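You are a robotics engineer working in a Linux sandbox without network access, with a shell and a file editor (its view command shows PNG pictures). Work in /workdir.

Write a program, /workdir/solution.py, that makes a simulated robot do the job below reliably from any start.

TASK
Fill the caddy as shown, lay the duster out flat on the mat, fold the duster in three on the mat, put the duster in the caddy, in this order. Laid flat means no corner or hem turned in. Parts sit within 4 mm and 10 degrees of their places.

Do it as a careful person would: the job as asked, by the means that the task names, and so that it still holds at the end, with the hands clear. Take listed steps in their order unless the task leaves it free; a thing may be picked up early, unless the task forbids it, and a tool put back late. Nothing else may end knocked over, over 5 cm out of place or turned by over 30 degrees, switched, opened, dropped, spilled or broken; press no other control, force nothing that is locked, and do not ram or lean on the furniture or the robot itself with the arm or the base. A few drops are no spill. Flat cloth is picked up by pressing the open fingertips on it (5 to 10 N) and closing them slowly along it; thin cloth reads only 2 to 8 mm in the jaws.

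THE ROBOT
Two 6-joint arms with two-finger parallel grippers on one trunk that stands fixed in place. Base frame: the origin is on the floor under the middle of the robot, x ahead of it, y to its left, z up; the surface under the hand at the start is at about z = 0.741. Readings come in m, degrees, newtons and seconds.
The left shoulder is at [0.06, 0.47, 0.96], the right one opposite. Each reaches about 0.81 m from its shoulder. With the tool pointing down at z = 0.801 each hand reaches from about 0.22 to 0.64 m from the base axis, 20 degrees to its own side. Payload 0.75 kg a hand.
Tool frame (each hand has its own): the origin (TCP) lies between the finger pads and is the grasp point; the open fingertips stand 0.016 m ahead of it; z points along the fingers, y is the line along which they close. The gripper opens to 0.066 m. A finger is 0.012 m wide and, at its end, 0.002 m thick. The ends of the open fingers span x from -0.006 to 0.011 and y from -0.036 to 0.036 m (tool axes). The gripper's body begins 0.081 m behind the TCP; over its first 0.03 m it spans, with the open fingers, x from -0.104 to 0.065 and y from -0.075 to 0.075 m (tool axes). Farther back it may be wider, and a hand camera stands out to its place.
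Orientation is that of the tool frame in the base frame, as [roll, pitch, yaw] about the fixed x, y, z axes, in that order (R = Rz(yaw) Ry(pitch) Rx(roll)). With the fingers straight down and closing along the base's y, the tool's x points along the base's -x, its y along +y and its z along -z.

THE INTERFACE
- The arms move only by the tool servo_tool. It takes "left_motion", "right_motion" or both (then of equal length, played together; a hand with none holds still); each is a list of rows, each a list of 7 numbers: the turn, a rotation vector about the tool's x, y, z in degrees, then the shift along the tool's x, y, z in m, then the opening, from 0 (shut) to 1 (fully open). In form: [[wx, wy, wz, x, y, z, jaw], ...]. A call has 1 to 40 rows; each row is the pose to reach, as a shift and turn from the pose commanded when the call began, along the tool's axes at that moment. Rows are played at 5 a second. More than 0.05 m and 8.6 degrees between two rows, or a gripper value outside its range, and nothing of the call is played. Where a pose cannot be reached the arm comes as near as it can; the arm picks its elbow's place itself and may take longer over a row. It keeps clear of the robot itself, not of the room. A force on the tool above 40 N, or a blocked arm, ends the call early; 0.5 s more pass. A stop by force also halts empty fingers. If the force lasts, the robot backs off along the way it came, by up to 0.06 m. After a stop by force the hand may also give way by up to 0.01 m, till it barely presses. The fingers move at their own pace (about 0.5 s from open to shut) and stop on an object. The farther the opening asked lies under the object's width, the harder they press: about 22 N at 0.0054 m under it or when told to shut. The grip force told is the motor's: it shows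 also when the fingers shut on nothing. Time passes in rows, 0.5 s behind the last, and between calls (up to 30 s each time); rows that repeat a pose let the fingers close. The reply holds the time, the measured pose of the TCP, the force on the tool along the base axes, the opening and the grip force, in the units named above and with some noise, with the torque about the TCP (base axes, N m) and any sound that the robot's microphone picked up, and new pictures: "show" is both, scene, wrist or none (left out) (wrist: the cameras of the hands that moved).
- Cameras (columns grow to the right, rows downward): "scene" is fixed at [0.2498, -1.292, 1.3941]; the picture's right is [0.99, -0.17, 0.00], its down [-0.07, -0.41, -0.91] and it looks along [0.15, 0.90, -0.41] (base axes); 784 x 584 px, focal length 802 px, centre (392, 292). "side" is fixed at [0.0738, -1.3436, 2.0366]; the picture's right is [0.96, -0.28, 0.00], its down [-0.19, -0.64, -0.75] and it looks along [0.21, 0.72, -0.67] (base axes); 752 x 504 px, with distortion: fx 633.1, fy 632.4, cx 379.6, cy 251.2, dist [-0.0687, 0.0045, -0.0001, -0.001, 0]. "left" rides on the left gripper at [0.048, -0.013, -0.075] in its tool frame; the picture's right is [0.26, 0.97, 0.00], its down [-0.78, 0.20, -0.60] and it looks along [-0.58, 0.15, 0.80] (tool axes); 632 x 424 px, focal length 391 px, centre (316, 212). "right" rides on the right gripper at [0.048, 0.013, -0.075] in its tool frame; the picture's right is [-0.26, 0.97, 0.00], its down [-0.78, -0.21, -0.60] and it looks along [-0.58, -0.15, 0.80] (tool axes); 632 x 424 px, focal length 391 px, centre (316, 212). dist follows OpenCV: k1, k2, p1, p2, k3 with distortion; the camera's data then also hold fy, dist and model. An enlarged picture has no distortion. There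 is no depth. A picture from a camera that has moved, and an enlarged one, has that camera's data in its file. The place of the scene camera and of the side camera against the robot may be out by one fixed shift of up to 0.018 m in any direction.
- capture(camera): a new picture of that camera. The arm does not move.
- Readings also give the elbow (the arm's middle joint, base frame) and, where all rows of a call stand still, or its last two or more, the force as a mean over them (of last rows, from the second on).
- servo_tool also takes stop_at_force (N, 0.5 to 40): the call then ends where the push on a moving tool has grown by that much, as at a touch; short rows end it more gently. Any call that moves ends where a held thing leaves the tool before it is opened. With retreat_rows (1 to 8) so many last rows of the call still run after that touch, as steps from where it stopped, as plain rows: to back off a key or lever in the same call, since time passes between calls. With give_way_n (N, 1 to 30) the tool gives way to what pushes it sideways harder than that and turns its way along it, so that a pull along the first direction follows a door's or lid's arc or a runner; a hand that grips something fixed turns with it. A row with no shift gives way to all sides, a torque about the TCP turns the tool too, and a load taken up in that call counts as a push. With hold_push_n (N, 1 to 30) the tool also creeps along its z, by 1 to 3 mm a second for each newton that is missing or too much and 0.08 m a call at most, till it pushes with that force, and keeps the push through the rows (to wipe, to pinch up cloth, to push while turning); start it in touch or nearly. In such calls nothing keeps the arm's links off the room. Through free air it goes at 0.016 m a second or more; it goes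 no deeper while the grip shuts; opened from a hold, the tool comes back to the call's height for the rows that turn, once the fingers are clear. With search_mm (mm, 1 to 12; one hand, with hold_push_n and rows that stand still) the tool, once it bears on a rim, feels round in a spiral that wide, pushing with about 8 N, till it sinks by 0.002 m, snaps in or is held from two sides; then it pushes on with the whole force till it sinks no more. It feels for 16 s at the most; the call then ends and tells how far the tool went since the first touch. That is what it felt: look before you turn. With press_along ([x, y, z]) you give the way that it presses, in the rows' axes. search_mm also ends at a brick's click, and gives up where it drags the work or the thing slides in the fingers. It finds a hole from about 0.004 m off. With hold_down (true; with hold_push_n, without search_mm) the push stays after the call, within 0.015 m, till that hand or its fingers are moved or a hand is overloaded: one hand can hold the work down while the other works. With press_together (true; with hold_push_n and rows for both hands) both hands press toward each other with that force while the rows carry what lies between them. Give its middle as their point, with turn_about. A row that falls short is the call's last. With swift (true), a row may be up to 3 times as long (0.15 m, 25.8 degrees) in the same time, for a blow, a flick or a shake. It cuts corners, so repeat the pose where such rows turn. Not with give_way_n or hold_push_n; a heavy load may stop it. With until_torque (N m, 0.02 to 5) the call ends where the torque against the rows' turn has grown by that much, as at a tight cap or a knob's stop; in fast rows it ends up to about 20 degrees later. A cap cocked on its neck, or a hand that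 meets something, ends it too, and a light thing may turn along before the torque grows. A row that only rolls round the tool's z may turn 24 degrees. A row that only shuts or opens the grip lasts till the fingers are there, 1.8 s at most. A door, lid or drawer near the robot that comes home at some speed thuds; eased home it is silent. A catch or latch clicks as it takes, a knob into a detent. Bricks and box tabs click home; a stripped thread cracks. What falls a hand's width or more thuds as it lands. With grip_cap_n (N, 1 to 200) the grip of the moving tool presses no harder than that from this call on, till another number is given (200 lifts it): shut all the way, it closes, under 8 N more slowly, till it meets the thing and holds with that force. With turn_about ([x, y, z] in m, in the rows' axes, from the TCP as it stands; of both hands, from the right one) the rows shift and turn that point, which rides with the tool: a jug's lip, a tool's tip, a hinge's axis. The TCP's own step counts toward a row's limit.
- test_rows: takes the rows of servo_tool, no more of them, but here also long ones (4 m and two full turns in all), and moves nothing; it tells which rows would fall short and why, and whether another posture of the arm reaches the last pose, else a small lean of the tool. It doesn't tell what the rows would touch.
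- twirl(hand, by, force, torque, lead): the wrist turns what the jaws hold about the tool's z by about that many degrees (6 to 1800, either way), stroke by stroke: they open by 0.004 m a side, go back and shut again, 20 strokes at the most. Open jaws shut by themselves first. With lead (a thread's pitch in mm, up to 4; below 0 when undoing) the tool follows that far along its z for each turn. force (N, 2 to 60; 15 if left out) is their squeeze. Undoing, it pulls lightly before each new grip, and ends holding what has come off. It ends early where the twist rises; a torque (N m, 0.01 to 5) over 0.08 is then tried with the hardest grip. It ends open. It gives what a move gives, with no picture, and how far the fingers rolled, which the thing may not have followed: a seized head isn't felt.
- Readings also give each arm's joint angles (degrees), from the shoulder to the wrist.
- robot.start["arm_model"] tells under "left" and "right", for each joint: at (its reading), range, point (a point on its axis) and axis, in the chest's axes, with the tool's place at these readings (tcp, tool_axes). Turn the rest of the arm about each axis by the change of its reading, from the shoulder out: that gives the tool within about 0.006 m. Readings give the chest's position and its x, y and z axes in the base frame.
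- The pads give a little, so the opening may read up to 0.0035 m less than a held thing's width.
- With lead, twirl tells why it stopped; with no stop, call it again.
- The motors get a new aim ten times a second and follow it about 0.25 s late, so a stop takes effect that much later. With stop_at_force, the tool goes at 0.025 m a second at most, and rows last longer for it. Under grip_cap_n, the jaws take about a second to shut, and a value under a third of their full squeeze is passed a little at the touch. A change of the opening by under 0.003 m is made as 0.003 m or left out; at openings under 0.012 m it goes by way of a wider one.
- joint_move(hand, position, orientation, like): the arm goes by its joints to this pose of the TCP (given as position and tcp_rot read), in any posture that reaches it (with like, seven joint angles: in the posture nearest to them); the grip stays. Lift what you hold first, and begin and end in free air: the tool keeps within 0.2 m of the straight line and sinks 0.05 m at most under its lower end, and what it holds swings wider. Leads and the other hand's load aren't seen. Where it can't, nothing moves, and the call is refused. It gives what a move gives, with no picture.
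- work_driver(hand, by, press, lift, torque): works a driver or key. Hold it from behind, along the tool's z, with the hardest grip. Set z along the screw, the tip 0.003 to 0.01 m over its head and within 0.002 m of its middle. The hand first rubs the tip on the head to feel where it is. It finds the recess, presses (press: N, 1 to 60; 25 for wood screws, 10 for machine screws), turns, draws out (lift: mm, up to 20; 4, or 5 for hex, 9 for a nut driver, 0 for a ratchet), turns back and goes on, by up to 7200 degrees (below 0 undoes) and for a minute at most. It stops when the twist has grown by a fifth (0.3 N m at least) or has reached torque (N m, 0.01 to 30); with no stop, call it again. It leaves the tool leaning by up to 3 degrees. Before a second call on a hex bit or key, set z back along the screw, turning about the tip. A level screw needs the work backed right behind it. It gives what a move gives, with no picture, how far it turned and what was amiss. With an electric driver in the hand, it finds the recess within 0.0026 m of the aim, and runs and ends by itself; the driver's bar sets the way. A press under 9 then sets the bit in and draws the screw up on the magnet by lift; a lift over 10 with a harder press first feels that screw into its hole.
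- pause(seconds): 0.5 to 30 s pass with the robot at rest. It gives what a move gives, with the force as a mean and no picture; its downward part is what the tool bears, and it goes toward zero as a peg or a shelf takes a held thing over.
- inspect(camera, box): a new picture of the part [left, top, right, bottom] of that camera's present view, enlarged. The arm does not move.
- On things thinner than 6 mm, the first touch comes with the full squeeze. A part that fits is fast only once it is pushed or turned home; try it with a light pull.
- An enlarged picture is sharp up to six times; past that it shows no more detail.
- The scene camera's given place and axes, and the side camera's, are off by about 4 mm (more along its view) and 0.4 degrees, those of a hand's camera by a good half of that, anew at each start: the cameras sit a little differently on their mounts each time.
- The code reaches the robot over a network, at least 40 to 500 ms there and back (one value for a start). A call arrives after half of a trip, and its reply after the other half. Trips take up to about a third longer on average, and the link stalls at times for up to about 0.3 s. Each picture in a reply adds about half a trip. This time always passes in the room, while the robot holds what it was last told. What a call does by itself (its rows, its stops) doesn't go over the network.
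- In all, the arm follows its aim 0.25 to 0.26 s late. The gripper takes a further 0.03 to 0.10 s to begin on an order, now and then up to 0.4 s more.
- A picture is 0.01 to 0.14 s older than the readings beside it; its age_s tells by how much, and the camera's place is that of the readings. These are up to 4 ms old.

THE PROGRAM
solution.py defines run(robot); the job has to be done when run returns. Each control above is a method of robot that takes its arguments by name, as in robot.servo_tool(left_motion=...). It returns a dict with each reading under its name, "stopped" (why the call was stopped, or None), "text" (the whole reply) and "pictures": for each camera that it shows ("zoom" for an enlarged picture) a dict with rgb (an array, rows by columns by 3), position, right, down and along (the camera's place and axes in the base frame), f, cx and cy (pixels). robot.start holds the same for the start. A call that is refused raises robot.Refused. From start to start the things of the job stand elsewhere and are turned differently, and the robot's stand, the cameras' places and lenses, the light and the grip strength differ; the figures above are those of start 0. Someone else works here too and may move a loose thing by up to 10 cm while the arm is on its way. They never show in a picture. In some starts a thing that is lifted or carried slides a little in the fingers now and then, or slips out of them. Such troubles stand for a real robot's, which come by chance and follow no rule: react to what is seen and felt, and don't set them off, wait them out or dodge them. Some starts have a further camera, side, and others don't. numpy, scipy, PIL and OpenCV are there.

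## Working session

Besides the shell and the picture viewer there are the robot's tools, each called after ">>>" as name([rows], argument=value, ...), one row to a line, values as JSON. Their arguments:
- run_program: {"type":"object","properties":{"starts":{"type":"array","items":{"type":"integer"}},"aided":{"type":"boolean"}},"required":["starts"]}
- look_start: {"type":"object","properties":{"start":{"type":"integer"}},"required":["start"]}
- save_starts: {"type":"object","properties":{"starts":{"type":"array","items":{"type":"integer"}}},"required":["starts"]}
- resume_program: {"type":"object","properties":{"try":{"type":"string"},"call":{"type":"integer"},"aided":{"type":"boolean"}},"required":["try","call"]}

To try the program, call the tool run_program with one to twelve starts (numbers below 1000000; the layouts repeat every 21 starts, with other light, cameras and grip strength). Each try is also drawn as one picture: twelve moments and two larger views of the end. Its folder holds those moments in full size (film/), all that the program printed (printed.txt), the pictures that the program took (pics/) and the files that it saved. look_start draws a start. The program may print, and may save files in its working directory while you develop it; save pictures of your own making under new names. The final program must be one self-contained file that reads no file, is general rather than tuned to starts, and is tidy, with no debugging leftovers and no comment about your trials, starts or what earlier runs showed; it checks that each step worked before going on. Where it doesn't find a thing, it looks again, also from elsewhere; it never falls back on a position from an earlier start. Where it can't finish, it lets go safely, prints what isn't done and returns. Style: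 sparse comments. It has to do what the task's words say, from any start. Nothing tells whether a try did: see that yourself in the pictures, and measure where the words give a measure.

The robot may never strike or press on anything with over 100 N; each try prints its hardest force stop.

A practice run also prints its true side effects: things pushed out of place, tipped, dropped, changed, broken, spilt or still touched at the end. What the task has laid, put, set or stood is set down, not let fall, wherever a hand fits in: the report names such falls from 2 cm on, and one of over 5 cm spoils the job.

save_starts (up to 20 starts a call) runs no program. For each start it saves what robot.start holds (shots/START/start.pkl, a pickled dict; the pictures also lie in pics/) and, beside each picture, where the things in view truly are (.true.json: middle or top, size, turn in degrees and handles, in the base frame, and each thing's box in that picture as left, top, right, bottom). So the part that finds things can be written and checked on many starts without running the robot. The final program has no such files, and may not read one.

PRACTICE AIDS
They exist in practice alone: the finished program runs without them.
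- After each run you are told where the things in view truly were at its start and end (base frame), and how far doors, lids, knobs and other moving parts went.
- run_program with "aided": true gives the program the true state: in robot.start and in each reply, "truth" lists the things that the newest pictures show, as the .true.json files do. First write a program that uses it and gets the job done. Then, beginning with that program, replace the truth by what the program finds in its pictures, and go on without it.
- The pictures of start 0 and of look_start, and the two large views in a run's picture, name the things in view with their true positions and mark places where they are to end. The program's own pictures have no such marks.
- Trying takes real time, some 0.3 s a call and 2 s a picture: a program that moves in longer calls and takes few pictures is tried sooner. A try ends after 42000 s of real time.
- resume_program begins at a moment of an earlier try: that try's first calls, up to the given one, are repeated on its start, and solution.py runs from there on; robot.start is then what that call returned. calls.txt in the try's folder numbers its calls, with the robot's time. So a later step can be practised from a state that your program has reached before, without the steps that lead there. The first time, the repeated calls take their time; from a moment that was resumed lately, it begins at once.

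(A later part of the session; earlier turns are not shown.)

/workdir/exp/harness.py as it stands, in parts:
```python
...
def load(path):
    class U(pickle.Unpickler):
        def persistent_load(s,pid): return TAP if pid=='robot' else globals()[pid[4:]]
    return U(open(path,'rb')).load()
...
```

```bash
cd /workdir; cat exp/harness.py exp/cloth1.py exp/e10.py
```

```text
import re, pickle, time, os, sys, traceback
np.set_printoptions(precision=4, suppress=True, linewidth=170)
class Tap:
    def __init__(s, robot):
        s._r=robot; s.start=robot.start; s.Refused=robot.Refused; s.log=[]; s.t0=time.time(); s.last=robot.start; s.truth=robot.start.get('truth',[]); s.time=robot.start.get('time',0)
        s.log.append(('start',{},s.strip(robot.start)))
    def strip(s,r):
        e={k:v for k,v in r.items() if k!='pictures'}
        e['pictures']={c:{a:b for a,b in p.items() if a!='rgb'} for c,p in r.get('pictures',{}).items()}; e['wall']=time.time()-s.t0
        return e
    def __getattr__(s,name):
        f=getattr(s._r,name)
        def call(**kw):
            r=f(**kw); s.log.append((name,kw,s.strip(r))); s.truth=r.get('truth',s.truth)
            if 'time' in r: s.last=r; s.time=r['time']
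            if r.get('stopped'): say('STOPPED',r['stopped'][:150])
            return r
        return call
    @property
    def n(s): return len(s.log)-1
TAP=None
START=int((os.getcwd().split('start')[-1] or '0').split('_')[0]) if 'start' in os.getcwd() else 0
def truth(name,key=None):
    for t in TAP.truth:
        if t['name']==name and (key is None or key in t): return t
def say(*a):
    with open('notes.txt','a') as f: print(f'[{TAP.n} t={TAP.time:.0f}]',re.sub(r'\s+',' ',re.sub(r'np\.(float|int)(64|32)|array','',' '.join(map(str,a)))).replace('( ','(').replace('[ ','['),file=f)
def show(arm,t=''):
    p,R=arm.pose; a,A=arm.aim
    say(t,arm.name,'p',p,'err',((p-a)*1e3).round(1),np.degrees(turn_of(R@A.T)).round(1),'F',arm.force.round(1),'gap',arm.gap,arm.squeeze)
def dump(obj,name):
    import io
    class P(pickle.Pickler):
        def persistent_id(s,o):
            if o is TAP: return 'robot'
            if isinstance(o,type) and o.__module__==__name__: return 'cls:'+o.__name__
            return None
        def reducer_override(s,o):
            if type(o).__module__==__name__ and not isinstance(o,type) and hasattr(o,'__dict__') and not callable(o):
                return (object.__new__,(type(o),),o.__dict__)
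            return NotImplemented
    with open(f'ck_{name}_{TAP.n}.pkl','wb') as f: P(f).dump(obj)
    say('checkpoint',name)
def load(path):
    class U(pickle.Unpickler):
        def persistent_load(s,pid): return TAP if pid=='robot' else globals()[pid[4:]]
    return U(open(path,'rb')).load()
def run(robot):
    global TAP
    TAP=Tap(robot)
    try: main(TAP)
    except Exception: say('CRASH',traceback.format_exc()[-900:]); print('crash')
    finally:
        say('end'); pickle.dump(TAP.log,open('log.pkl','wb'))
SIDE=0.28
def duster(t=''):
    d=truth('duster')
    if d: say(t,'duster',d['own_corners'],d['lies_open'],d['top_z'])
    return d
ZOOM=[None]
def snap(rig,t=''):
    rig.look('side' if 'side' in rig.fixed else 'scene',ZOOM[0]); return duster(t)
def set_zoom(rig,mat):
    n='side' if 'side' in rig.fixed else 'scene'; v=rig.view(n,rig.robot.start['pictures'][n]) if n in rig.robot.start.get('pictures',{}) else rig.look(n)
    uv=v.project([at(mat[:2]+[sx*0.22,sy],z) for sx in(-1,1) for sy in(-0.45,0.3) for z in(0.74,0.85)])
    lo,hi=np.maximum(uv.min(0),0),np.minimum(uv.max(0),np.array(v.rgb.shape[1::-1])-1); ZOOM[0]=np.r_[lo,hi]
def held(tip,R,jaw=None):
    return tip+0.0053*abs(R[2,0])*UP-R@TIP,R,jaw
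def lean(arm,tips,f,toward=None,most=38):
    l=arm.lean_for(tips,f,toward,most=most)
    if l is None: raise Failed(f'out of reach {arm.name} {tips[0]}')
    return l
def best_facing(arm,xy,want,z=MAT_TOP,period=180):
    r=arm.facing(xy); want=r+wrap(want-r,period); best=None
    for t in np.linspace(0,1,7):
        f=want+t*(r-want); l=arm.lean_for([at(xy,z),at(xy,z+0.04)],f)
        if l is not None and (best is None or l+0.3*abs(f-want)<best[0]): best=l+0.3*abs(f-want),f
    if best is None: raise Failed(f'out of reach {arm.name} {xy}')
    return best[1]
def press(rig,spots,width,force=11,z=MAT_TOP+0.002,over=0.045,also={}):
    j=width/OPENING; P={a:held(at(xy,z),tool(f,lean(a,[at(xy,z),at(xy,z+over)]+also.get(a,[]),f))) for a,(xy,f) in spots.items()}
    rig.play({a:a.path((p+over*UP,R,j)) for a,(p,R,_) in P.items()})
    rig.play({a:a.path((p+0.015*UP,),speed=0.08) for a,(p,R,_) in P.items()}); rig.settle(*P,within=0.003,tries=2)
    push={a:force for a in P}
    for _ in range(3):
        rig.play({a:a.path((p,),speed=0.05) for a,(p,R,_) in P.items()},push=push)
        miss={a:force+4-a.force[2] for a in P}
        say('press',[(a.name,round(push[a],1),a.force.round(1),((a.pose[0]-a.aim[0])*1e3).round(1),round(norm(posture(a.aim[1])[1]))) for a in P])
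        if max(map(abs,miss.values()))<3: break
        for a in P: push[a]+=miss[a]
    return push
def pinch(rig,spots,width=0.03,rows=4,**kw):
    push=press(rig,spots,width,**kw); j=width/OPENING
    for k in range(2):
        if rig.play({a:[a.aim+(j*(1-k/rows),) for k in range(1,rows+1)] if k==0 else [a.aim+(0.0,)] for a in spots},push=push): break
    say('shut',[(a.name,a.gap,a.squeeze) for a in spots])
def tip_of(a): p,R=a.aim; return p+R@TIP-0.0053*abs(R[2,0])*UP
def track(points,step=0.022,n=None):
    P=np.array(points,float); s=np.r_[0,np.cumsum(np.linalg.norm(np.diff(P,axis=0),axis=1))]
    n=n or max(1,int(np.ceil(s[-1]/step))); t=np.linspace(0,s[-1],n+1)[1:]
    return np.stack([np.interp(t,s,P[:,k]) for k in range(3)],1)
def posture(R):
    tilt=np.cross(-UP,R[:,2]); l=np.degrees(np.arcsin(min(1,norm(tilt))))
    return bearing(-(turn(-unit(tilt)*np.radians(l))@R)[:2,0]), l*unit(R[:2,2])
def carry(rig,ways,facing={},step=0.022,level=False,**kw):
    W={a:[tip_of(a)]+[np.array(p,float) for p in w] for a,w in ways.items()}; m=len(next(iter(W.values())))
    T={a:[] for a in W}
    for i in range(m-1):
        n=max(len(track(w[i:i+2],step)) for w in W.values())
        for a,w in W.items(): T[a]+=list(track(w[i:i+2],n=n))
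    paths={}
    for a,t in T.items():
        k=np.arange(len(t)); f0,v0=posture(a.aim[1]); u=(k+1)/len(t)
        F=f0+wrap(facing.get(a,f0)-f0)*u
        v1=lean(a,[t[-1],t[-1]+0.04*UP],F[-1])*heading(F[-1]) if level else v0
        V=v0+(v1-v0)*u[:,None]; need=[]
        for p,f,v in zip(t,F,V):
            for l in range(0,80,1):
                w=v+l*heading(a.facing(p)); R=tool(f,norm(w),bearing(w))
                if a.stretch(p-R@TIP,R)<=EASY_REACH+(FULL_REACH-EASY_REACH)*min(norm(w)/38,1)**2: break
            else: raise Failed(f'carry out of reach {p}')
            need.append(l)
        need=(np.array(need)[None]-4.0*np.abs(k[:,None]-k[None])).max(1)
        rows=[]
        for p,f,v,l in zip(t,F,V,need):
            w=v+l*heading(a.facing(p)); rows.append(held(p,tool(f,norm(w),bearing(w)),a.jaw))
        paths[a]=rows
    ok=rig.play(paths,**kw); say('carried',ok,[(a.name,a.gap,a.force.round(0),((a.pose[0]-a.aim[0])*1e3).round(0)) for a in ways]); return ok
def release(rig,arms,width=0.03,up=0.06,push=None,out={}):
    if push: rig.play({a:a.path((None,)) for a in arms},push={a:push for a in arms})
    rig.play({a:a.path((a.aim[0]+at(out.get(a,[0,0]),0),None,width/OPENING),rows=3) for a in arms},touch=True,push={a:push for a in arms})
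    lift(rig,arms,up)
def lift(rig,arms,up=0.07):
    rig.play({a:a.path((a.aim[0]+up*UP-0.04*at(a.aim[1][:2,2],0),),speed=0.12) for a in arms})
def overview(rig,c,arms=None):
    P={}
    for a in rig.arms:
        u=unit(np.array(c)-a.shoulder[:2]); eye=np.r_[np.array(c)-0.24*u,BENCH+0.46]
        while True:
            tilt=np.degrees(np.arctan2(norm(c-eye[:2]),0.46))
            p,R=eye_pose(a,eye,bearing(u)-a.side*14,tilt-33)
            if a.stretch(p,R)<0.55: break
            eye[:2]-=0.01*u
        P[a]=a.path((p,R,1.0),speed=0.22)
    rig.play(P)
    return [rig.look(a.name) for a in arms or rig.arms]
Z=MAT_TOP+0.002
def inw(P,k): return unit(unit(P[k-1]-P[k])+unit(P[(k+1)%4]-P[k]))
def nip(rig,S,w,force=10,z=Z,shift={}):
    todo=dict(S)
    for attempt in range(3):
        push=press(rig,todo,w,force=force,z=z,over=0.035); J=list(np.linspace(w,0.016,3)[1:]/OPENING)+[0.0,0.0]
        D={a:at(shift.get(a,[0,0]),0) for a in todo}
        rig.play({a:[(a.aim[0]+D[a]*(1-x*OPENING/w),a.aim[1],x) for x in J] for a in todo},push=push)
        for _ in range(2):
            if all(a.squeeze>2 and a.gap<0.009 for a in todo) and not rig.stopped: break
            rig.play({a:[a.aim+(0.0,)] for a in todo},push=push)
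        g=[(a.gap,a.squeeze) for a in todo]
        for _ in range(2):
            if rig.play({a:a.path((held(at(tip_of(a),z+0.012),a.aim[1])[0],None,0.0),speed=0.03) for a in todo},touch=True): break
        say('nip',g,[(a.gap,a.squeeze) for a in todo])
        todo={a:(s[0]+0.5*np.array(shift.get(a,[0,0])),s[1]) for a,s in todo.items() if a.gap<0.0006}
        if not todo: return
        lift(rig,todo,0.02); force+=4; w=min(0.06,w+0.005)
    raise Failed('no pinch')
def put(rig,arms,w,out={},z=Z,push=5,up=0.05):
    P={a:held(at(tip_of(a),z),a.aim[1])[0] for a in arms}; F={a:push for a in arms}
    rig.play({a:a.path((P[a],),speed=0.06) for a in arms},push=F)
    O={a:at(out.get(a,[0,0]),0) for a in arms}
    rig.play({a:a.path((P[a]+0.5*O[a],None,w/OPENING),rows=3)+[(P[a]+t*O[a],a.aim[1],w/OPENING) for t in(0.67,0.83,1.0)] for a in arms},push=F)
    lift(rig,arms,up)
def stroke(rig,ways,force=3,w=0.016):
    push=press(rig,{a:(v[0],best_facing(a,v[1] if norm(v[1]-a.shoulder[:2])>norm(v[0]-a.shoulder[:2]) else v[0],a.facing(v[0]))) for a,v in ways.items()},w,force,over=0.03,also={a:[at(v[1],Z)] for a,v in ways.items()})
    rig.play({a:a.path(held(at(v[1],Z),a.aim[1]),rows=4) for a,v in ways.items()},push=push)
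    say('slid',[(a.force.round(0),((a.pose[0]-a.aim[0])*1e3).round(0)) for a in ways])
    rig.play({a:a.path((a.aim[0]+0.012*UP,),speed=0.03) for a in ways},touch=True); lift(rig,list(ways),0.03)
def main(robot):
    S,SH,YAW,OUT={1:(1,1,90,0.03),2:(2,1,0,0.03),6:(3,0,45,0.03),22:(2,0,90,0.03),15:(1,0,-45,0.03),23:(3,1,90,0.015),
                  19:(1,1,90,0.03),40:(2,1,0,0.03),61:(3,0,45,0.015),82:(1,0,0,0.015)}[START]
    rig=Rig(robot); sv=survey_bench(rig); L,Rr=rig.arms; m=sv.mat; set_zoom(rig,m)
    shift=m[:2]-np.array(truth('mat')['top'][:2]); tray=truth('caddy','top') or [t for t in robot.start['truth'] if t['name']=='caddy' and 'top' in t][0]
    now=lambda t:np.array(duster(t)['own_corners'])[:,:2]+shift
    def corners(t):
        overview(rig,mid,[Rr]); return now(t)
    x0=m[0]-MAT_HALF[0]+0.02; yc=max(0,m[1]-0.065); mid=np.array([x0+0.14,yc])
    T=mid+0.14*np.array([[-1,1],[-1,-1],[1,-1],[1,1]]); w=0.036; A=0.027
    def scoop(K,z=Z):
        G={a:C[k]+(A-w/2)*inw(C,k) for a,k in K.items()}
        nip(rig,{a:(G[a],best_facing(a,G[a],bearing(inw(C,k))+90)) for a,k in K.items()},w,z=z,shift={a:SH*0.4*w*inw(C,k) for a,k in K.items()})
    snap(rig); C=now('start')
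    rig.move(Rr,([0.3,-0.35,1.0],tool(0)))
    scoop({L:1},Z-0.002)
    goal=np.array([x0+0.09,yc-0.08]); flat=truth('duster')['lies_open']>0.9
    carry(rig,{L:[at(tip_of(L)+[0.03*flat,-0.08,0],Z+0.012),at(goal,Z+0.012)]},{L:-55},step=0.03,level=True)
    put(rig,[L],0.025,{L:0.025*heading(-125)})
    C=corners('dragged')
    def lay(hang):
        scoop({L:0,Rr:1}); e=A*0.707; y={a:yc+a.side*(0.14-e-0.002) for a in rig.arms}; xa,xb=x0+0.35,x0+e+0.005
        F={a:a.side*45 for a in rig.arms}; F={a:posture(a.aim[1])[0]+wrap(F[a]-posture(a.aim[1])[0],180) for a in F}
        if hang:
            c=(tip_of(L)+tip_of(Rr))/2
            carry(rig,{a:[at([0.6*c[0]+0.4*xa,y[a]],0.93),at([xa,y[a]],Z+0.29)] for a in rig.arms},F,step=0.03); snap(rig,'hung')
            carry(rig,{a:[at([xa-0.04,y[a]],Z+0.245),at([xb+0.08,y[a]],Z+0.03),at([xb,y[a]],Z+0.012)] for a in rig.arms},step=0.025,level=True)
        else: carry(rig,{a:[at([xb,y[a]],Z+0.012)] for a in rig.arms},F,step=0.015,level=True)
        duster('down'); put(rig,rig.arms,0.025,{a:-0.025*inw(T,k) for a,k in((L,0),(Rr,1))})
    lay(truth('duster')['lies_open']<0.85); C=corners('laid')
    def rub(i,j,along):
        global_C=now('rub'); W={}
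        for a,k,o in((L,i,j),(Rr,j,i)):
            p=global_C[k]+0.035*inw(global_C,k); W[a]=p,p+(0.025*unit(global_C[k]-global_C[o]) if along else -0.03*inw(global_C,k))
        try: stroke(rig,W)
        except Failed as e: say('FAILED',e)
    for i,j,al in {1:[(3,2,0),(0,1,0)],2:[(3,0,1),(1,2,1),(3,2,1),(0,1,1)],3:[(0,2,0),(3,1,0)]}[S]: rub(i,j,al)
    C=corners('smoothed'); dump((rig,sv),'flat')
    n=unit(C[0]+C[1]-C[2]-C[3]); side=norm(C[0]+C[1]-C[2]-C[3])/2; e=np.array([n[1],-n[0]]); e*=np.sign(e[1])
    for far in(True,False):
        K={L:3,Rr:2} if far else {L:0,Rr:1}; v=n if far else -n
        scoop(K); ins=A*0.707; Lp=side/3-0.003-ins; sg=1 if far else -1
        G={a:C[k]+ins*v-a.side*e*(ins+0.001) for a,k in K.items()}; F={a:posture(a.aim[1])[0]-a.side*sg*YAW for a in K}
        try: carry(rig,{k:[at(g+v*u*Lp,Z+h) for u,h in((0.3,0.45*Lp),(1.0,0.85*Lp),(1.6,0.45*Lp),(1.95,0.018))] for k,g in G.items()},F,step=0.012,level=True)
        except Failed as x:
            say('FAILED',x); carry(rig,{k:[at(g+v*u*Lp,Z+h) for u,h in((0.3,0.45*Lp),(1.0,0.85*Lp),(1.6,0.45*Lp),(1.95,0.018))] for k,g in G.items()},step=0.012,level=True)
        put(rig,rig.arms,0.022,{a:OUT*unit(v+a.side*e) for a in K},z=Z+(0.004 if far else 0.007),push=0); C2=corners('folded')
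        if far: C[:2]=C2[:2]
    rig.look('right',[190,70,440,330]); dump((rig,sv),'folded')
```

```bash
cd /workdir; cat src/b_bench.py; cat exp/e9.py | sed -n 40,88p; cat exp/mock.py exp/top.py exp/tools.py exp/sum.sh
```

```text
def blurred(rgb, sigma=1.0):
    return cv2.GaussianBlur(rgb.astype(np.float32), (0, 0), sigma)


def tidy(mask, close=0, open_=0):
    mask = mask.astype(np.uint8)
    for size, how in ((close, cv2.MORPH_CLOSE), (open_, cv2.MORPH_OPEN)):
        if size:
            mask = cv2.morphologyEx(mask, how, cv2.getStructuringElement(cv2.MORPH_ELLIPSE, (size, size)))
    return mask > 0


def largest(mask):
    labels, count = ndimage.label(mask)
    return labels == 1 + np.bincount(labels.ravel())[1:].argmax() if count else mask


def is_green(image, least=0.035):
    r, g, b = np.moveaxis(image, -1, 0)
    return (g - r > least * (g + r + 10)) & (g > 0.88 * b) & (g > 30)


def grid(centre, half, step, z):
    """Points of a level grid; rows run along x, columns along y."""
    xs, ys = (centre[i] + np.arange(-half[i], half[i] + step / 2, step) for i in (0, 1))
    x, y = np.meshgrid(xs, ys, indexing="ij")
    return np.stack([x, y, np.full_like(x, z)], -1)


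def rough_mat(views):
    """Where a rectangle of the mat's size covers most green: x, y, yaw."""
    step = 0.005
    points = grid((0.5, 0.0), (0.45, 0.7), step, MAT_TOP)
    votes = np.zeros(points.shape[:2], np.float32)
    for view in views:
        image = blurred(view.rgb, 2.0)
        green = is_green(image, 0.015)
        pale = (image[..., 0] > image[..., 1]) & (image[..., 0] > 90)
        votes += view.sample(green.astype(np.float32) - pale, points)
    best = None
    for yaw in range(-20, 21, 4):
        local = grid((0, 0), (0.33, 0.33), step, 0)[..., :2] @ planar(yaw)
        kernel = (np.abs(local) <= MAT_HALF).all(-1).astype(np.float32)
        score = cv2.filter2D(votes, -1, kernel / kernel.sum(), borderType=cv2.BORDER_CONSTANT)
        index = np.unravel_index(score.argmax(), score.shape)
        if best is None or score[index] > best[0]:
            best = score[index], np.r_[points[index][:2], yaw]
    return best[1] if best[0] > 0.3 else None


def mat_border(view):
    """Pixels where the mat meets the bare bench, and pixels just outside them."""
    image = blurred(view.rgb)
    green = tidy(is_green(blurred(view.rgb, 1.5)), 5, 5)
    labels, count = ndimage.label(green)
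    sizes = np.bincount(labels.ravel())
    green &= sizes[labels] > 0.3 * sizes[1:].max(initial=0)
    outlines = cv2.findContours(green.astype(np.uint8), cv2.RETR_EXTERNAL, cv2.CHAIN_APPROX_NONE)[0]
    if not outlines:
        return np.zeros((0, 2)), np.zeros((0, 2))
    pixels = np.vstack([outline[::5, 0] for outline in outlines])
    pixels = pixels[view.inside(pixels, 8)]
    dv, du = np.gradient(blurred(green, 4.0))
    normals = -unit(np.c_[du[pixels[:, 1], pixels[:, 0]], dv[pixels[:, 1], pixels[:, 0]]])
    steps = np.arange(-6, 6.1, 0.25)
    line = pixels[:, None] + normals[:, None] * steps[:, None]
    profile = values(image, line)
    inner, outer = profile[:, :8].mean(1), profile[:, -8:].mean(1)
    bare = (outer[:, 0] > 1.3 * inner[:, 0]) & (outer[:, 2] > 0.62 * outer[:, 0]) & (outer[:, 1] > 0.8 * outer[:, 0])
    peak = np.gradient(profile[..., 0], axis=1)[:, 6:-6].argmax(1) + 6
    edge = pixels + normals * steps[peak, None]
    return edge[bare], (edge + 3 * normals)[bare]


def values(image, pixels):
    where = [pixels[..., 1], pixels[..., 0]]
    if image.ndim == 2:
        return ndimage.map_coordinates(image, where, order=1, mode="nearest")
    return np.stack([values(image[..., k], pixels) for k in range(image.shape[2])], -1)


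class Fingertips:
    """The edges of the open fingertips in a hand's pictures; they tell how its camera sits."""

    # In the tool's axes, y from the pad outward: the finger on the camera's side, and the other.
    OUTLINES = np.array([[[13.45, 7.2, -4], [8.9, 0.05, 16], [-1.65, 0, 16], [-3.75, 0, -9]],
                         [[13.0, 7.3, -4], [8.55, 0.1, 16], [-1.8, 0.1, 16], [-7.0, 0.1, -9]]]) / 1000

    def __init__(self, arm, views):
        self.eye, self.view = arm.eye, views[0]
        near = np.sign(arm.eye[0][1])
        self.corners = (self.OUTLINES + [0, OPENING / 2, 0]) * np.array([[[1, near, 1]], [[1, -near, 1]]])
        image = blurred(np.mean([view.rgb.mean(-1) for view in views], 0), 0.8)
        shade = np.log(image + 15)
        shifts = np.stack(np.meshgrid(*[np.arange(-45, 46, 1.5)] * 2), -1).reshape(-1, 1, 1, 2)
        steps = np.arange(-6, 6.01, 0.2)
        self.pixels = []
        for start, along, out in zip(*self.edges(np.zeros(6))):
            out = out[:, None] * np.sign(((start - start.mean(0) + along / 2) * out).sum(-1))[:, None, None]
            pixels = start[:, None] + along[:, None] * np.linspace(0.15, 0.85, 10)[:, None]
            contrast = values(shade, pixels + shifts + 3 * out) - values(shade, pixels + shifts - 3 * out)
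            pixels = pixels + shifts[np.clip(contrast, -0.5, 0.5).sum((1, 2)).argmax()]
            profile = values(image, pixels[:, :, None] + out[:, :, None] * steps[:, None])
            peak = ndimage.gaussian_filter1d(profile, 4, order=1).argmax(-1)
            self.pixels.append(pixels + out * steps[peak, None])

    def edges(self, mount):
        c, C = self.eye
        local = (self.corners - c - C @ mount[3:]) @ C @ turn(mount[:3])
        uv = local[..., :2] / local[..., 2:] * self.view.f + self.view.centre
        along = np.diff(uv, axis=1)
        return uv[:, :-1], along, unit(along[..., ::-1] * [1, -1])

    def misses(self, mount):
        start, _, out = self.edges(mount)
        return ((np.array(self.pixels) - start[:, :, None]) * out[:, :, None]).sum(-1).ravel()


class Survey:
    """Fits the mat's place, the joints' offsets and the cameras' mounts to the mat's border."""

    def __init__(self, rig, mat):
        self.rig, self.mat, self.sights, self.tips = rig, np.array(mat, float), [], []

    def add(self, view, source):
        edge, outer = mat_border(view)
        if len(edge) >= 15:
            self.sights.append((view, source, edge, outer))

    def sides(self, view, edge, outer):
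        local = lambda pixels: (view.onto(pixels, MAT_TOP)[:, :2] - self.mat[:2]) @ planar(self.mat[2])
        here = local(edge)
        outward = local(outer) - here
        beyond = np.abs(here) - MAT_HALF
        cost = np.abs(beyond) + np.maximum(beyond[:, ::-1], 0) + 0.1 * (unit(outward) * np.sign(here) < 0.5)
        axis = cost.argmin(1)
        rows = np.arange(len(axis))
        keep = cost[rows, axis] < 0.08
        return axis[keep], np.sign(here[rows, axis])[keep], edge[keep]

    def solve(self, scales=(15.0, 4.0, 1.0)):
        rig = self.rig
        names = list(rig.fixed)
        start = np.r_[self.mat[:2], np.radians(self.mat[2]),
                      np.ravel([np.r_[arm.offset, arm.mount] for arm in rig.arms]),
                      np.ravel([rig.fixed[name] for name in names]), np.zeros(6 * len(self.sights))]
        spread = np.r_[1, 1, 1, np.tile(np.r_[np.radians([1.2, 0.8, 0.9, 3, 1.5, 2.5]), [0.003] * 3, 0.0015, 0.0015, 0.003], 2),
                       np.tile([0.006] * 3 + [0.012] * 3, len(names))]
        first = len(spread)
        spread = np.r_[spread, np.full(6 * len(self.sights), np.radians(0.1))]
        prior = np.r_[start[:3], np.zeros(len(start) - 3)]

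        def columns(i):
            source = self.sights[i][1]
            if source in names:
                return np.r_[0:3, 27 + 6 * names.index(source) + np.arange(6)]
            return np.r_[0:3, 3 + 12 * rig.arms.index(source) + np.arange(12), first + 6 * i + np.arange(6)]

        def misses(i, x, match=None):
            view, source = self.sights[i][:2]
            if source in names:
                view.move(x[3:])
            else:
                view.correct(source, x[3:9] + x[15:], x[9:15])
            if match is None:
                return None
            axis, sign, edge = match
            points = view.onto(edge, MAT_TOP)
            local = (points[:, :2] - x[:2]) @ planar(np.degrees(x[2]))
            return (local[np.arange(len(axis)), axis] * sign - MAT_HALF[axis]) * 390 / np.linalg.norm(points - view.c, axis=1)

        def pull(own, misses, scale):
            r = misses(x[own])
            J = np.stack([misses(x[own] + 1e-5 * e) - r for e in np.eye(len(own))], 1) / 1e-5
            weight = 0.1 / scale ** 2 / (1 + (r / scale) ** 2)
            H[np.ix_(own, own)] += J.T @ (J * weight[:, None])
            g[own] += J.T @ (r * weight)
            self.misfit.append(np.median(np.abs(r)) if len(r) else np.inf)

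        x = start
        for scale in np.repeat(scales, 4):
            H, g = np.diag(spread ** -2.0), (x - prior) / spread ** 2
            self.mat = np.r_[x[:2], np.degrees(x[2])]
            self.misfit = []
            for i, (view, _, edge, outer) in enumerate(self.sights):
                own = columns(i)
                misses(i, x[own])
                match = self.sides(view, edge, outer)
                pull(own, lambda y: misses(i, y, match), scale)
            for k, tips in enumerate(self.tips):
                pull(9 + 12 * k + np.arange(6), tips.misses, 0.6 * scale)
            x = x - np.linalg.solve(H, g)
        self.mat = np.r_[x[:2], np.degrees(x[2])]
        for k, arm in enumerate(rig.arms):
            arm.offset, arm.mount = x[3 + 12 * k:9 + 12 * k], x[9 + 12 * k:15 + 12 * k]
        for k, name in enumerate(names):
            rig.fixed[name] = x[27 + 6 * k:33 + 6 * k]


def eye_pose(arm, eye, facing, lean, bank=0.0):
    """The tool's pose that puts the hand's camera at `eye`."""
    R = tool(facing, lean) @ turn([np.radians(bank), 0, 0])
    return np.asarray(eye, float) - R @ arm.eye[0], R


def survey_bench(rig):
    pictures = rig.robot.start["pictures"]
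    views = {name: rig.view(name, picture) for name, picture in pictures.items()}
    mat = rough_mat(views.values())
    if mat is None:
        raise Failed("the mat was not found")
    survey = Survey(rig, mat)
    for name, view in views.items():
        survey.add(view, name if name in rig.fixed else getattr(rig, name))
    # Camera's place from the mat's near edge and from its middle line, height, facing, lean.
    stations = [(0.04, 0.19, 0.40, 0, -18), (0.20, 0.33, 0.33, -65, -14), (0.00, 0.16, 0.24, -45, 2),
                (0.13, 0.15, 0.20, 75, -5), (0.12, 0.30, 0.20, -5, 8), (-0.01, 0.34, 0.30, -30, -10)]
    seen = {arm: [] for arm in rig.arms}
    for dx, dy, height, facing, lean in stations:
        paths = {}
        for arm in rig.arms:
            eye = np.array([mat[0] - MAT_HALF[0] + dx, mat[1] + arm.side * dy, BENCH + height + 0.04])
            p, R = eye_pose(arm, eye, arm.side * facing, lean)
            while arm.stretch(p, R) > 0.55:
                p[:2] += 0.01 * unit(arm.shoulder[:2] - p[:2])
            paths[arm] = arm.path((p, R), rest=1)
        rig.play(paths)
        for arm in rig.arms:
            seen[arm].append(rig.look(arm.name))
            survey.add(seen[arm][-1], arm)
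    survey.tips = [Fingertips(arm, seen[arm]) for arm in rig.arms]
    survey.solve()
    return survey


    goal=np.array([x0+0.115,yc-0.07])
    carry(rig,{L:[at(goal,Z+0.015)]},{L:posture(L.aim[1])[0]+(0 if START in(1,2,6,22) else -0)},step=0.03,level=False)
    rig.play({L:L.path((None,None,w/OPENING))},touch=True); lift(rig,[L],0.04)
    C=corners('dragged')
    def take(pair):
        G={a:C[k]+d*inw(C,k) for a,k in zip(rig.arms,pair)}
        nip(rig,{a:(G[a],best_facing(a,G[a],bearing(inw(C,k)))) for a,k in zip(rig.arms,pair)},w); return G
    def pull(pair):
        G=take(pair); K=dict(zip(rig.arms,pair)); E=lambda e:{a:[at(T[k]+(d-e)*inw(T,k),Z+0.015)] for a,k in K.items()}
        F={a:best_facing(a,T[k],posture(a.aim[1])[0],period=360) for a,k in K.items()}
        carry(rig,E(0.006),F,step=0.012,level=True,touch=True); carry(rig,E(-0.004),step=0.005,level=True,touch=True); slack(rig)
        put(rig,rig.arms,w,{a:-0.012*inw(T,k) for a,k in K.items()})
    def lay(hang):
        G=take((0,1)); e=d*0.707; y={a:yc+a.side*(0.14-e-0.008) for a in rig.arms}; xa,xb=x0+0.31,x0+e
        F={a:-a.side*45 for a in rig.arms}
        if hang:
            c=(G[L]+G[Rr])/2
            carry(rig,{a:[at([0.6*c[0]+0.4*xa,y[a]],0.93),at([xa,y[a]],Z+0.29)] for a in rig.arms},F,step=0.03); snap(rig,'hung')
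            carry(rig,{a:[at([xa+0.1*(xb-xa),y[a]],Z+0.25),at([xa+0.85*(xb-xa),y[a]],Z+0.03),at([xb,y[a]],Z+0.012)] for a in rig.arms},step=0.025,level=True)
        else: carry(rig,{a:[at([xb,y[a]],Z+0.012)] for a in rig.arms},F,step=0.015,level=True)
        slack(rig); put(rig,rig.arms,w,{a:-0.012*inw(T,k) for a,k in((L,0),(Rr,1))})
    lay(truth('duster')['lies_open']<0.85); C=corners('laid')
    for pair in((0,2),(3,1),(0,2)):
        if truth('duster')['lies_open']>0.965 and np.abs(C-T).max()<0.025: break
        pull(pair); C=corners('pulled'); say(((C-T)*1e3).round(0).tolist())
    dump((rig,sv),'flat'); w=0.036; inset=0.011
    n=unit(C[0]+C[1]-C[2]-C[3]); side=norm(C[0]+C[1]-C[2]-C[3])/2
    for far in(True,False):
        K={L:3,Rr:2} if far else {L:0,Rr:1}; kind='edge' if far else V[0]; v=n if far else -n; S={}; O={}
        for a,k in K.items():
            e=unit(C[K[Rr if a is L else L]]-C[k])
            if kind=='edge': g=C[k]+(w/2+0.008)*e+inset*v; S[a]=g,best_facing(a,g,bearing(v)); O[a]=-0.015*e+0.01*v
            if kind=='diag': g=C[k]+0.028*inw(C,k); S[a]=g,best_facing(a,g,bearing(inw(C,k))); O[a]=-0.008*e+0.015*v
            if kind=='scoop': g=C[k]+0.015*e+(w/2-0.008)*v; S[a]=g,-a.side*90+bearing(v); O[a]=0.02*v
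        nip(rig,S,w); Lp=side/3-0.004-(S[L][0]-C[K[L]])@v
        carry(rig,{k:[at(g+v*u*Lp,Z+h) for u,h in((0.3,0.45*Lp),(1.0,0.85*Lp),(1.6,0.45*Lp),(1.95,0.018))] for k,(g,f) in S.items()},step=0.014,level=True)
        put(rig,rig.arms,0.028,O,z=Z+(0.005 if far else 0.008),push=0); C2=corners('folded')
    rig.look('right',[190,70,440,330]); dump((rig,sv),'folded')
    e=np.array([-n[1],n[0]]); end=C[1]-n*side/2; end+=e*((C2[1]+C2[2])/2-end)@e[:,None] if False else e*(((C2[1]+C2[2])/2-end)@e)
    e=-e if e[1]<0 else e
    w=0.06 if V[1]=='w' else 0.05; g,f=(end+0.025*e,bearing(e)) if V[1]=='w' else (end+(w/2-0.008)*e,bearing(e)-90)
    rig.move(L,([0.3,0.35,1.0],tool(0)))
    nip(rig,{Rr:(g,f)},w,force=12,z=Z+(0.004 if V[1]=='w' else 0))
    carry(rig,{Rr:[at(g+0.03*e,0.81),at(g+0.12*e,0.95),at(g+0.12*e,1.05)]},step=0.03); snap(rig,'hung')
    c=np.array(tray['top'][:2])+shift; u=heading(tray['yaw']+90)
    carry(rig,{Rr:[at(g+0.05*e,1.13),at(c+0.06*u,1.13)]},{Rr:f-bearing(e)+bearing(u)+(0 if V[1]=='w' else 10)},step=0.03)
    carry(rig,{Rr:[at(c+0.10*u,1.07),at(c+0.145*u,1.03)]},step=0.02); rig.look('scene'); duster('above')
    carry(rig,{Rr:[at(c+0.135*u,1.0),at(c+0.02*u,0.895),at(c-0.10*u,0.785),at(c-0.112*u,0.765)]},step=0.02,level=True); duster('laid')
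    put(rig,[Rr],w*0.8,z=0.753,push=3,up=0.1); rig.move(Rr,(at(c-0.13*u,1.05),tool(0,-15),1.0)); rig.look('right'); duster('end')
"""Kinematic stand-in for smoke tests: replays pictures of a logged run, obeys rows exactly."""
import sys,os,pickle,numpy as np,importlib.util,tempfile
sys.path.insert(0,'/workdir/exp'); from replay import Replay
from scipy.spatial.transform import Rotation as Rot
class Mock:
    class Refused(Exception): pass
    def __init__(s,d,n,M):
        s.R=Replay(d); s.start=s.R.start; s.n=n; s.k=0; s.M=M; s.last=s.start; s.pics=dict(s.start['pictures'])
        s.arms={k:M.Arm(k,s.start) for k in('left','right')}
    def __getattr__(s,name):
        def call(**kw):
            if s.R.i<s.n:
                r=getattr(s.R,name)(**kw); s.pics.update(r['pictures'])
                if 'time' in r:
                    s.last=r
                    for a in s.arms.values(): a.read(r)
                return r
            r=dict(s.last,stopped=None,pictures={}); s.k+=1
            if s.k>8 and os.environ.get('TRUTH'): r['truth']=s.R.log[int(os.environ['TRUTH'])][2]['truth']
            if s.k>8 and os.environ.get('IDEAL'):
                m=[t for t in s.start['truth'] if t['name']=='mat'][0]['top']; x0=m[0]-0.165; y=max(0,m[1]-0.065)
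                r['truth']=[t for t in s.start['truth'] if t['name']!='duster']+[dict(name='duster',own_corners=[[x0+a,y+b,0.744] for a,b in((0,.14),(0,-.14),(.28,-.14),(.28,.14))],lies_open=0.8,top_z=0.75)]
            if name in('capture','inspect'): return dict(r,pictures={kw['camera'] if name=='capture' else 'zoom':s.pics[kw['camera']]})
            for k,a in s.arms.items():
                rows=kw.get(k+'_motion')
                if rows:
                    assert len(rows)<=40 and np.isfinite(rows).all()
                    p,R=a.reading; x=np.array(rows[-1]); p,R=p+R@x[3:6],R@s.M.turn(np.radians(x[:3]))
                    q=a.q
                    for y in rows: q=a.inverse(a.reading[0]+a.reading[1]@y[3:6],a.reading[1]@s.M.turn(np.radians(y[:3])),q)
                    r[k+'_position']=p; r[k+'_tcp_rot']=Rot.from_matrix(R).as_euler('xyz',degrees=True); r[k+'_joint angles']=np.insert(np.degrees(q),2,0)
                    r[k+'_finger_gap']=max(0.002,x[6]*0.066); r[k+'_gripper_force']=25*(x[6]<0.01); r[k+'_wrist_force']=r[k+'_mean force']=[0,0,12]; a.read(r)
            r['time']=s.last['time']+0.7; s.last=r; return r
        return call
if __name__=='__main__':
    d=os.path.abspath(sys.argv[1]); t='/tmp/mock/x_start'+(sys.argv[3] if len(sys.argv)>3 else d.split('start')[-1]); os.makedirs(t,exist_ok=True); os.chdir(t); open('notes.txt','w')
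    spec=importlib.util.spec_from_file_location('solution','/workdir/solution.py'); M=importlib.util.module_from_spec(spec); sys.modules['solution']=M; spec.loader.exec_module(M)
    M.run(Mock(d,int(sys.argv[2]),M)); print(''.join(open('notes.txt').readlines()[-2:])[-1000:])
"""Top-down montage of a run's hand pictures: top.py out cam run:idx,idx ..."""
import sys,glob,cv2,numpy as np
sys.path.insert(0,'/workdir/exp'); from tools import *
def top(f,c=(0.47,0.0),half=0.24,n=300,z=0.746):
    p=loadpic(f); C=np.array([p['right'],p['down'],p['along']]).T
    t=np.linspace(half,-half,n); x,y=np.meshgrid(c[0]+t,c[1]+t,indexing='ij')
    l=(np.stack([x,y,x*0+z],-1)-p['position'])@C; uv=(l[...,:2]/l[...,2:]*p['f']+[p['cx'],p['cy']]).astype(np.float32)
    return cv2.remap(p['rgb'][:,:,::-1].copy(),uv[...,0],uv[...,1],cv2.INTER_CUBIC)
if __name__=='__main__':
    rows=[]; n=int(sys.argv[2]); a,b=map(int,sys.argv[3].split(':'))
    for r in sys.argv[4:]:
        F=sorted(glob.glob(f'runs/{r}/pics/*_right.png'))[a:b]; ims=[]
        for f in F:
            im=top(f,n=n); cv2.putText(im,r[4:]+' '+f.split('/')[-1][:3],(4,16),0,0.5,(0,0,255),1); ims.append(im)
        ims+=[np.zeros((n,n,3),np.uint8)]*(b-a-len(ims)); rows.append(np.hstack(ims))
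    cv2.imwrite(sys.argv[1],np.vstack(rows),[cv2.IMWRITE_JPEG_QUALITY,88])
import numpy as np, cv2, pickle, json, glob, os
from scipy.spatial.transform import Rotation as Rot
np.set_printoptions(precision=4, suppress=True, linewidth=170)
def loadpic(path):
    p=json.load(open(path[:-4]+'.json'))
    for k in('position','right','down','along'): p[k]=np.array(p[k])
    p['rgb']=cv2.imread(path)[:,:,::-1].copy()
    return p
def montage(files,out,cols=4,w=474,labels=None):
    ims=[]
    for i,f in enumerate(files):
        im=cv2.imread(f) if isinstance(f,str) else f
        h=int(w*0.72)
        s=min(w/im.shape[1],h/im.shape[0])
        im=cv2.resize(im,None,fx=s,fy=s,interpolation=cv2.INTER_AREA)
        c=np.zeros((h,w,3),np.uint8); c[:im.shape[0],:im.shape[1]]=im[:h,:w]
        t=labels[i] if labels else (os.path.basename(f)[:-4] if isinstance(f,str) else str(i))
        cv2.putText(c,str(t),(5,20),0,0.6,(0,0,255),2); ims.append(c)
    while len(ims)%cols: ims.append(np.zeros_like(ims[0]))
    cv2.imwrite(out,np.vstack([np.hstack(ims[k:k+cols]) for k in range(0,len(ims),cols)]),[cv2.IMWRITE_JPEG_QUALITY,88] if out.endswith('jpg') else [])
if __name__=='__main__':
    import sys
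    montage(sys.argv[4:],sys.argv[1],int(sys.argv[2]),int(sys.argv[3]))
r=$1; shift
for s in $@; do echo -n "== $s:"; grep -h -E "duster|CRASH|STOP|FAILED|nip.*\[\(0.0," runs/${r}_start$s/notes.txt | grep -v -E "\] (start|hung)? ?duster"| sed -e 's/ duster.*\]\]//' -e 's/^\[[0-9]* t=[0-9]*\]//' -e 's/CRASH.*line/CRASH/' -e 's/stopped in row [0-9]*//' -e 's/; the commanded.*//' -e 's/the held thing left the tool/slip/' -e 's/ 0\.\(7[0-9]*\)$/:\1/' -e 's/nip.*/MISS/'| tr -d '()[],' | cut -c1-140 | tr '\n' '|'; echo; done
```

View /workdir/start0/pics/000_scene.png

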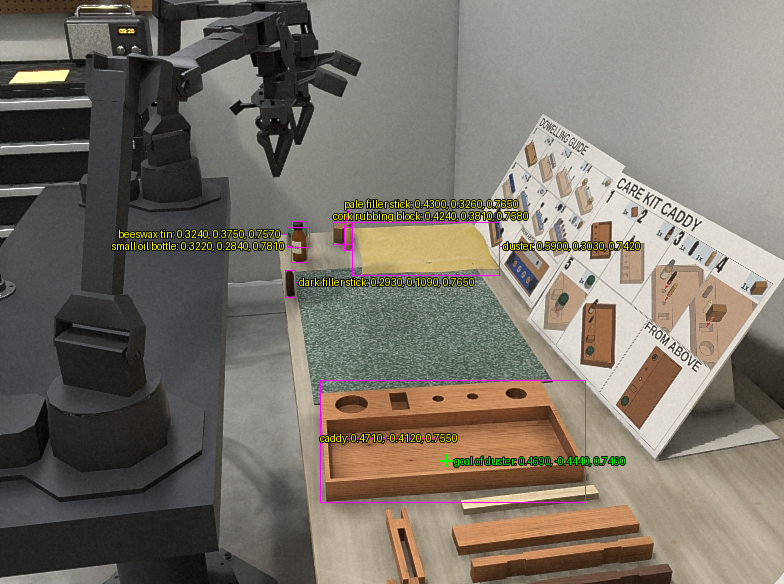

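```bash
cd /workdir; python3 - <<'E'
import json
for t in json.load(open('shots/0/pics/000_scene.true.json')): print(t)
E
ls runs/014_start1/pics | head -40 | tr '\n' ' '; ls v | tail -30 | tr '\n' ' '
```

```text
time_s
things
000_left.json 000_left.png 000_right.json 000_right.png 000_scene.json 000_scene.png 000_side.json 000_side.png 002_left.json 002_left.png 003_right.json 003_right.png 006_left.json 006_left.png 007_right.json 007_right.png 009_left.json 009_left.png 010_right.json 010_right.png 013_left.json 013_left.png 014_right.json 014_right.png 016_left.json 016_left.png 017_right.json 017_right.png 020_left.json 020_left.png 021_right.json 021_right.png 022_zoom.json 022_zoom.png 039_right.json 039_right.png 048_zoom.json 048_zoom.png 056_right.json 056_right.png a.jpg b.jpg left.jpg m.jpg o.png right.jpg scene0.jpg scene1.jpg scene2.jpg scene3.jpg 
```

```bash
cd /workdir; python3 exp/tools.py v/p1.jpg 3 620 $(ls runs/014_start1/pics/*_left.png | head -7) $(ls runs/014_start1/pics/*_right.png | sed -n '3p;7p')
```

```text
(no output)
```

View /workdir/v/p1.jpg

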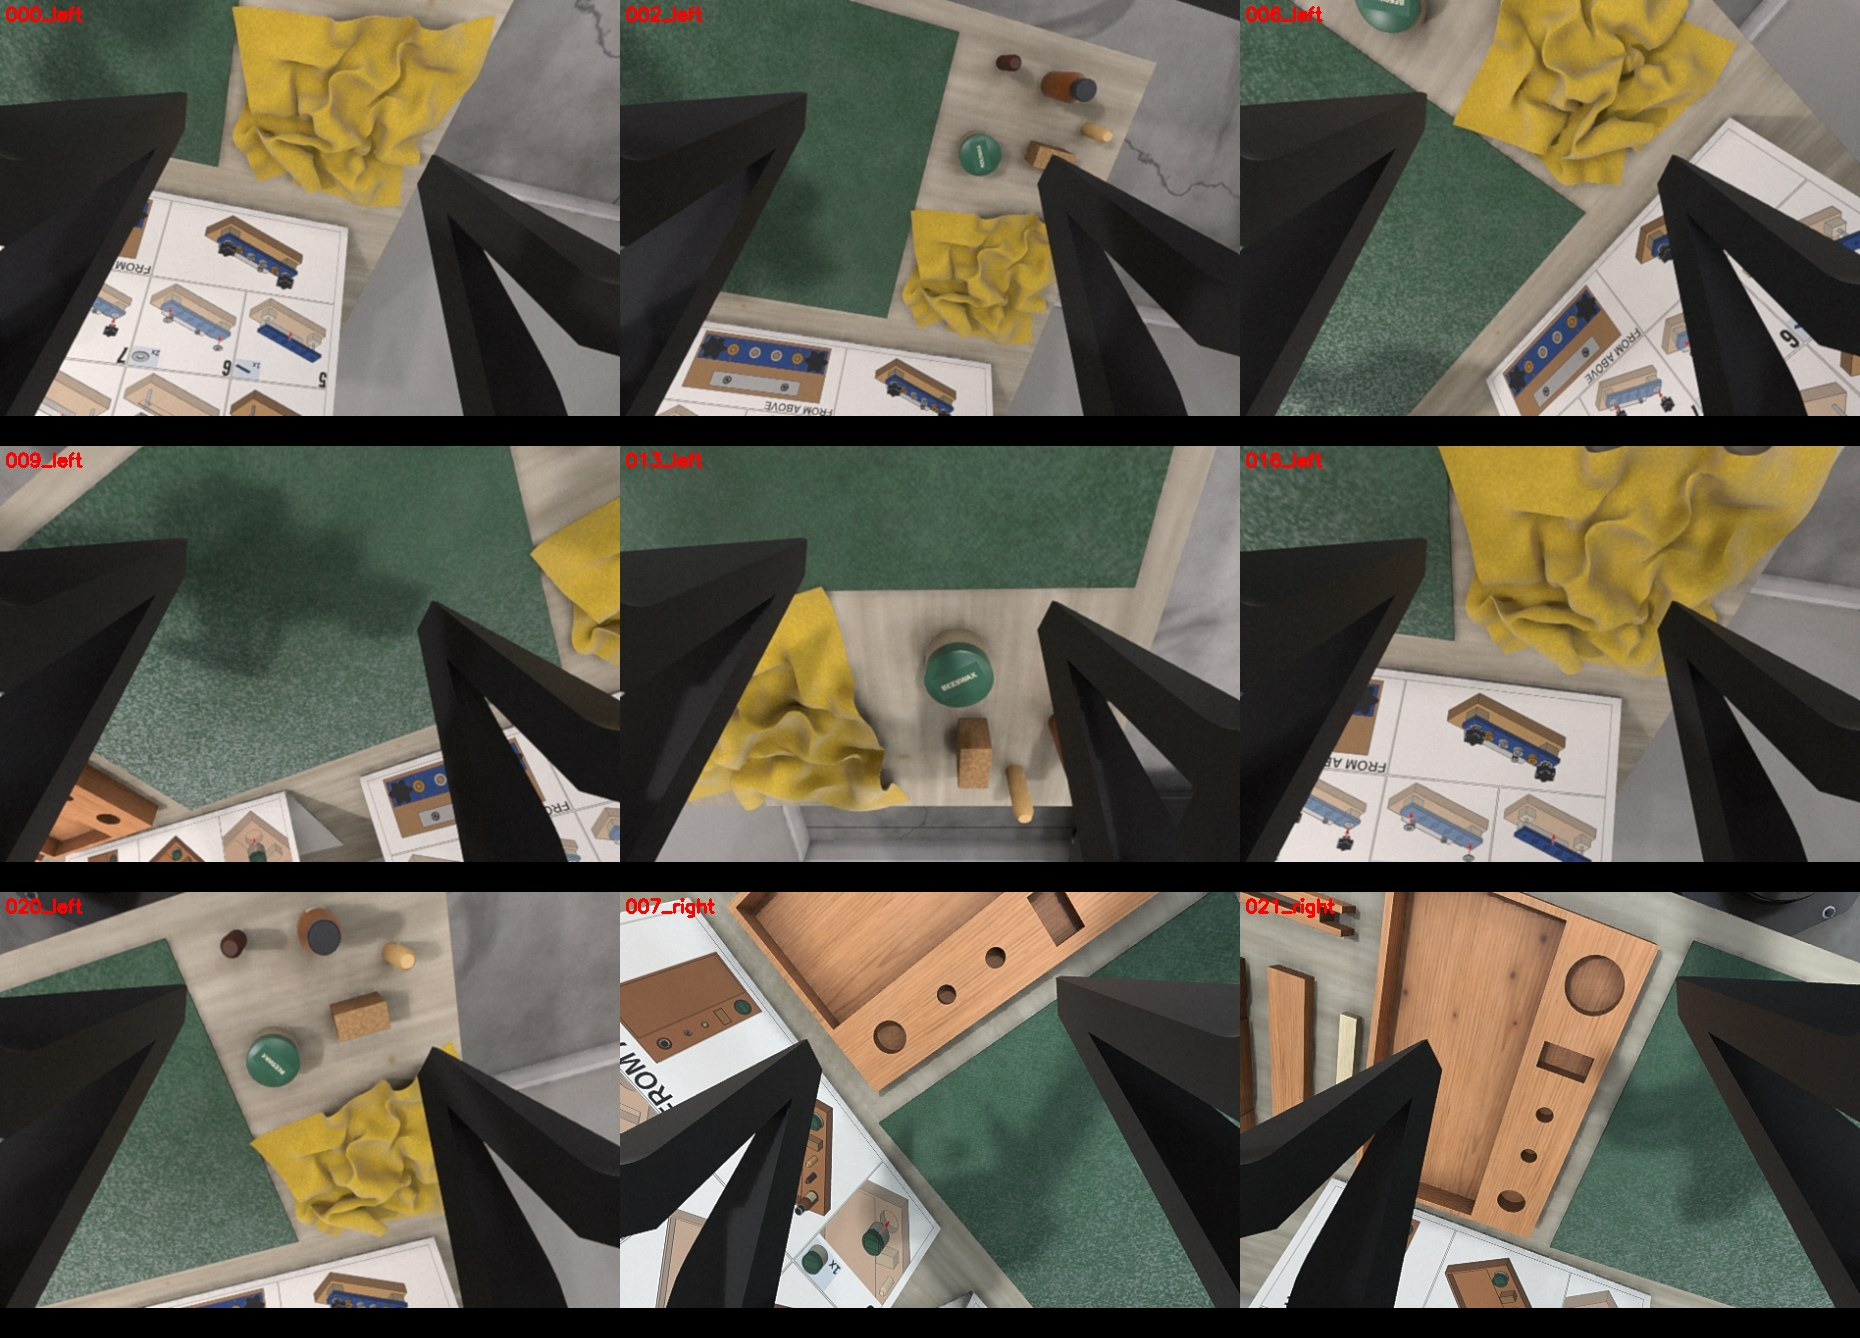

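```bash
cd /workdir; python3 - <<'E'
import json
for t in json.load(open('shots/0/pics/000_scene.true.json'))['things']: print(t)
import pickle,numpy as np
names=['beeswax tin','cork rubbing block','pale filler stick','dark filler stick','small oil bottle']
import glob
for s in range(21):
    T={}
    for f in glob.glob(f'shots/{s}/pics/*.true.json'):
        for t in json.load(open(f))['things']: T.setdefault(t['name'],t)
    print(s,[(np.round(T[n].get('middle',T[n].get('top'))[:2],2).tolist()) if n in T else None for n in names], round(T[names[1]]['yaw']))
E
```

```text
{'name': 'caddy', 'centre': [0.471, -0.412, 0.755], 'size': [0.204, 0.326, 0.03], 'yaw': -93.0, 'tilt': 0, 'foot_top_z': [0.74, 0.77], 'box': [320, 380, 585, 502]}
{'name': 'beeswax tin', 'centre': [0.324, 0.375, 0.757], 'size': [0.046, 0.046, 0.034], 'yaw': -14.0, 'tilt': 0, 'foot_top_z': [0.74, 0.774], 'box': [287, 227, 309, 247]}
{'name': 'cork rubbing block', 'centre': [0.424, 0.381, 0.758], 'size': [0.044, 0.024, 0.036], 'yaw': 55.0, 'tilt': 0, 'foot_top_z': [0.74, 0.776], 'box': [333, 222, 352, 244]}
{'name': 'pale filler stick', 'centre': [0.43, 0.326, 0.765], 'size': [0.016, 0.016, 0.05], 'yaw': -123.0, 'tilt': 0, 'foot_top_z': [0.74, 0.79], 'box': [344, 227, 352, 250]}
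{'name': 'dark filler stick', 'centre': [0.293, 0.109, 0.765], 'size': [0.016, 0.016, 0.05], 'yaw': 13.0, 'tilt': 0, 'foot_top_z': [0.74, 0.79], 'box': [285, 270, 295, 297]}
{'name': 'small oil bottle', 'centre': [0.322, 0.284, 0.781], 'size': [0.03, 0.03, 0.083], 'yaw': -58.0, 'tilt': 0, 'foot_top_z': [0.74, 0.823], 'box': [291, 221, 307, 262]}
{'name': 'duster', 'centre': [0.59, 0.303, 0.742], 'corners': [[0.44, 0.173, 0.744], [0.722, 0.158, 0.741], [0.733, 0.436, 0.743], [0.45, 0.453, 0.74]], 'top_z': 0.756, 'own_corners': [[0.45, 0.453, 0.74], [0.44, 0.173, 0.744], [0.722, 0.158, 0.741], [0.733, 0.436, 0.743]], 'lies_open': 1.0, 'box': [352, 222, 499, 275]}
{'name': 'mat', 'top': [0.49, -0.035, 0.743], 'size': [0.49, 0.36], 'yaw': -90.0}
{'name': 'caddy', 'top': [0.469, -0.444, 0.746], 'size': [0.126, 0.312], 'yaw': -93.0}Traceback (most recent call last):
  File "<stdin>", line 10, in <module>
TypeError: 'NoneType' object is not subscriptable
```

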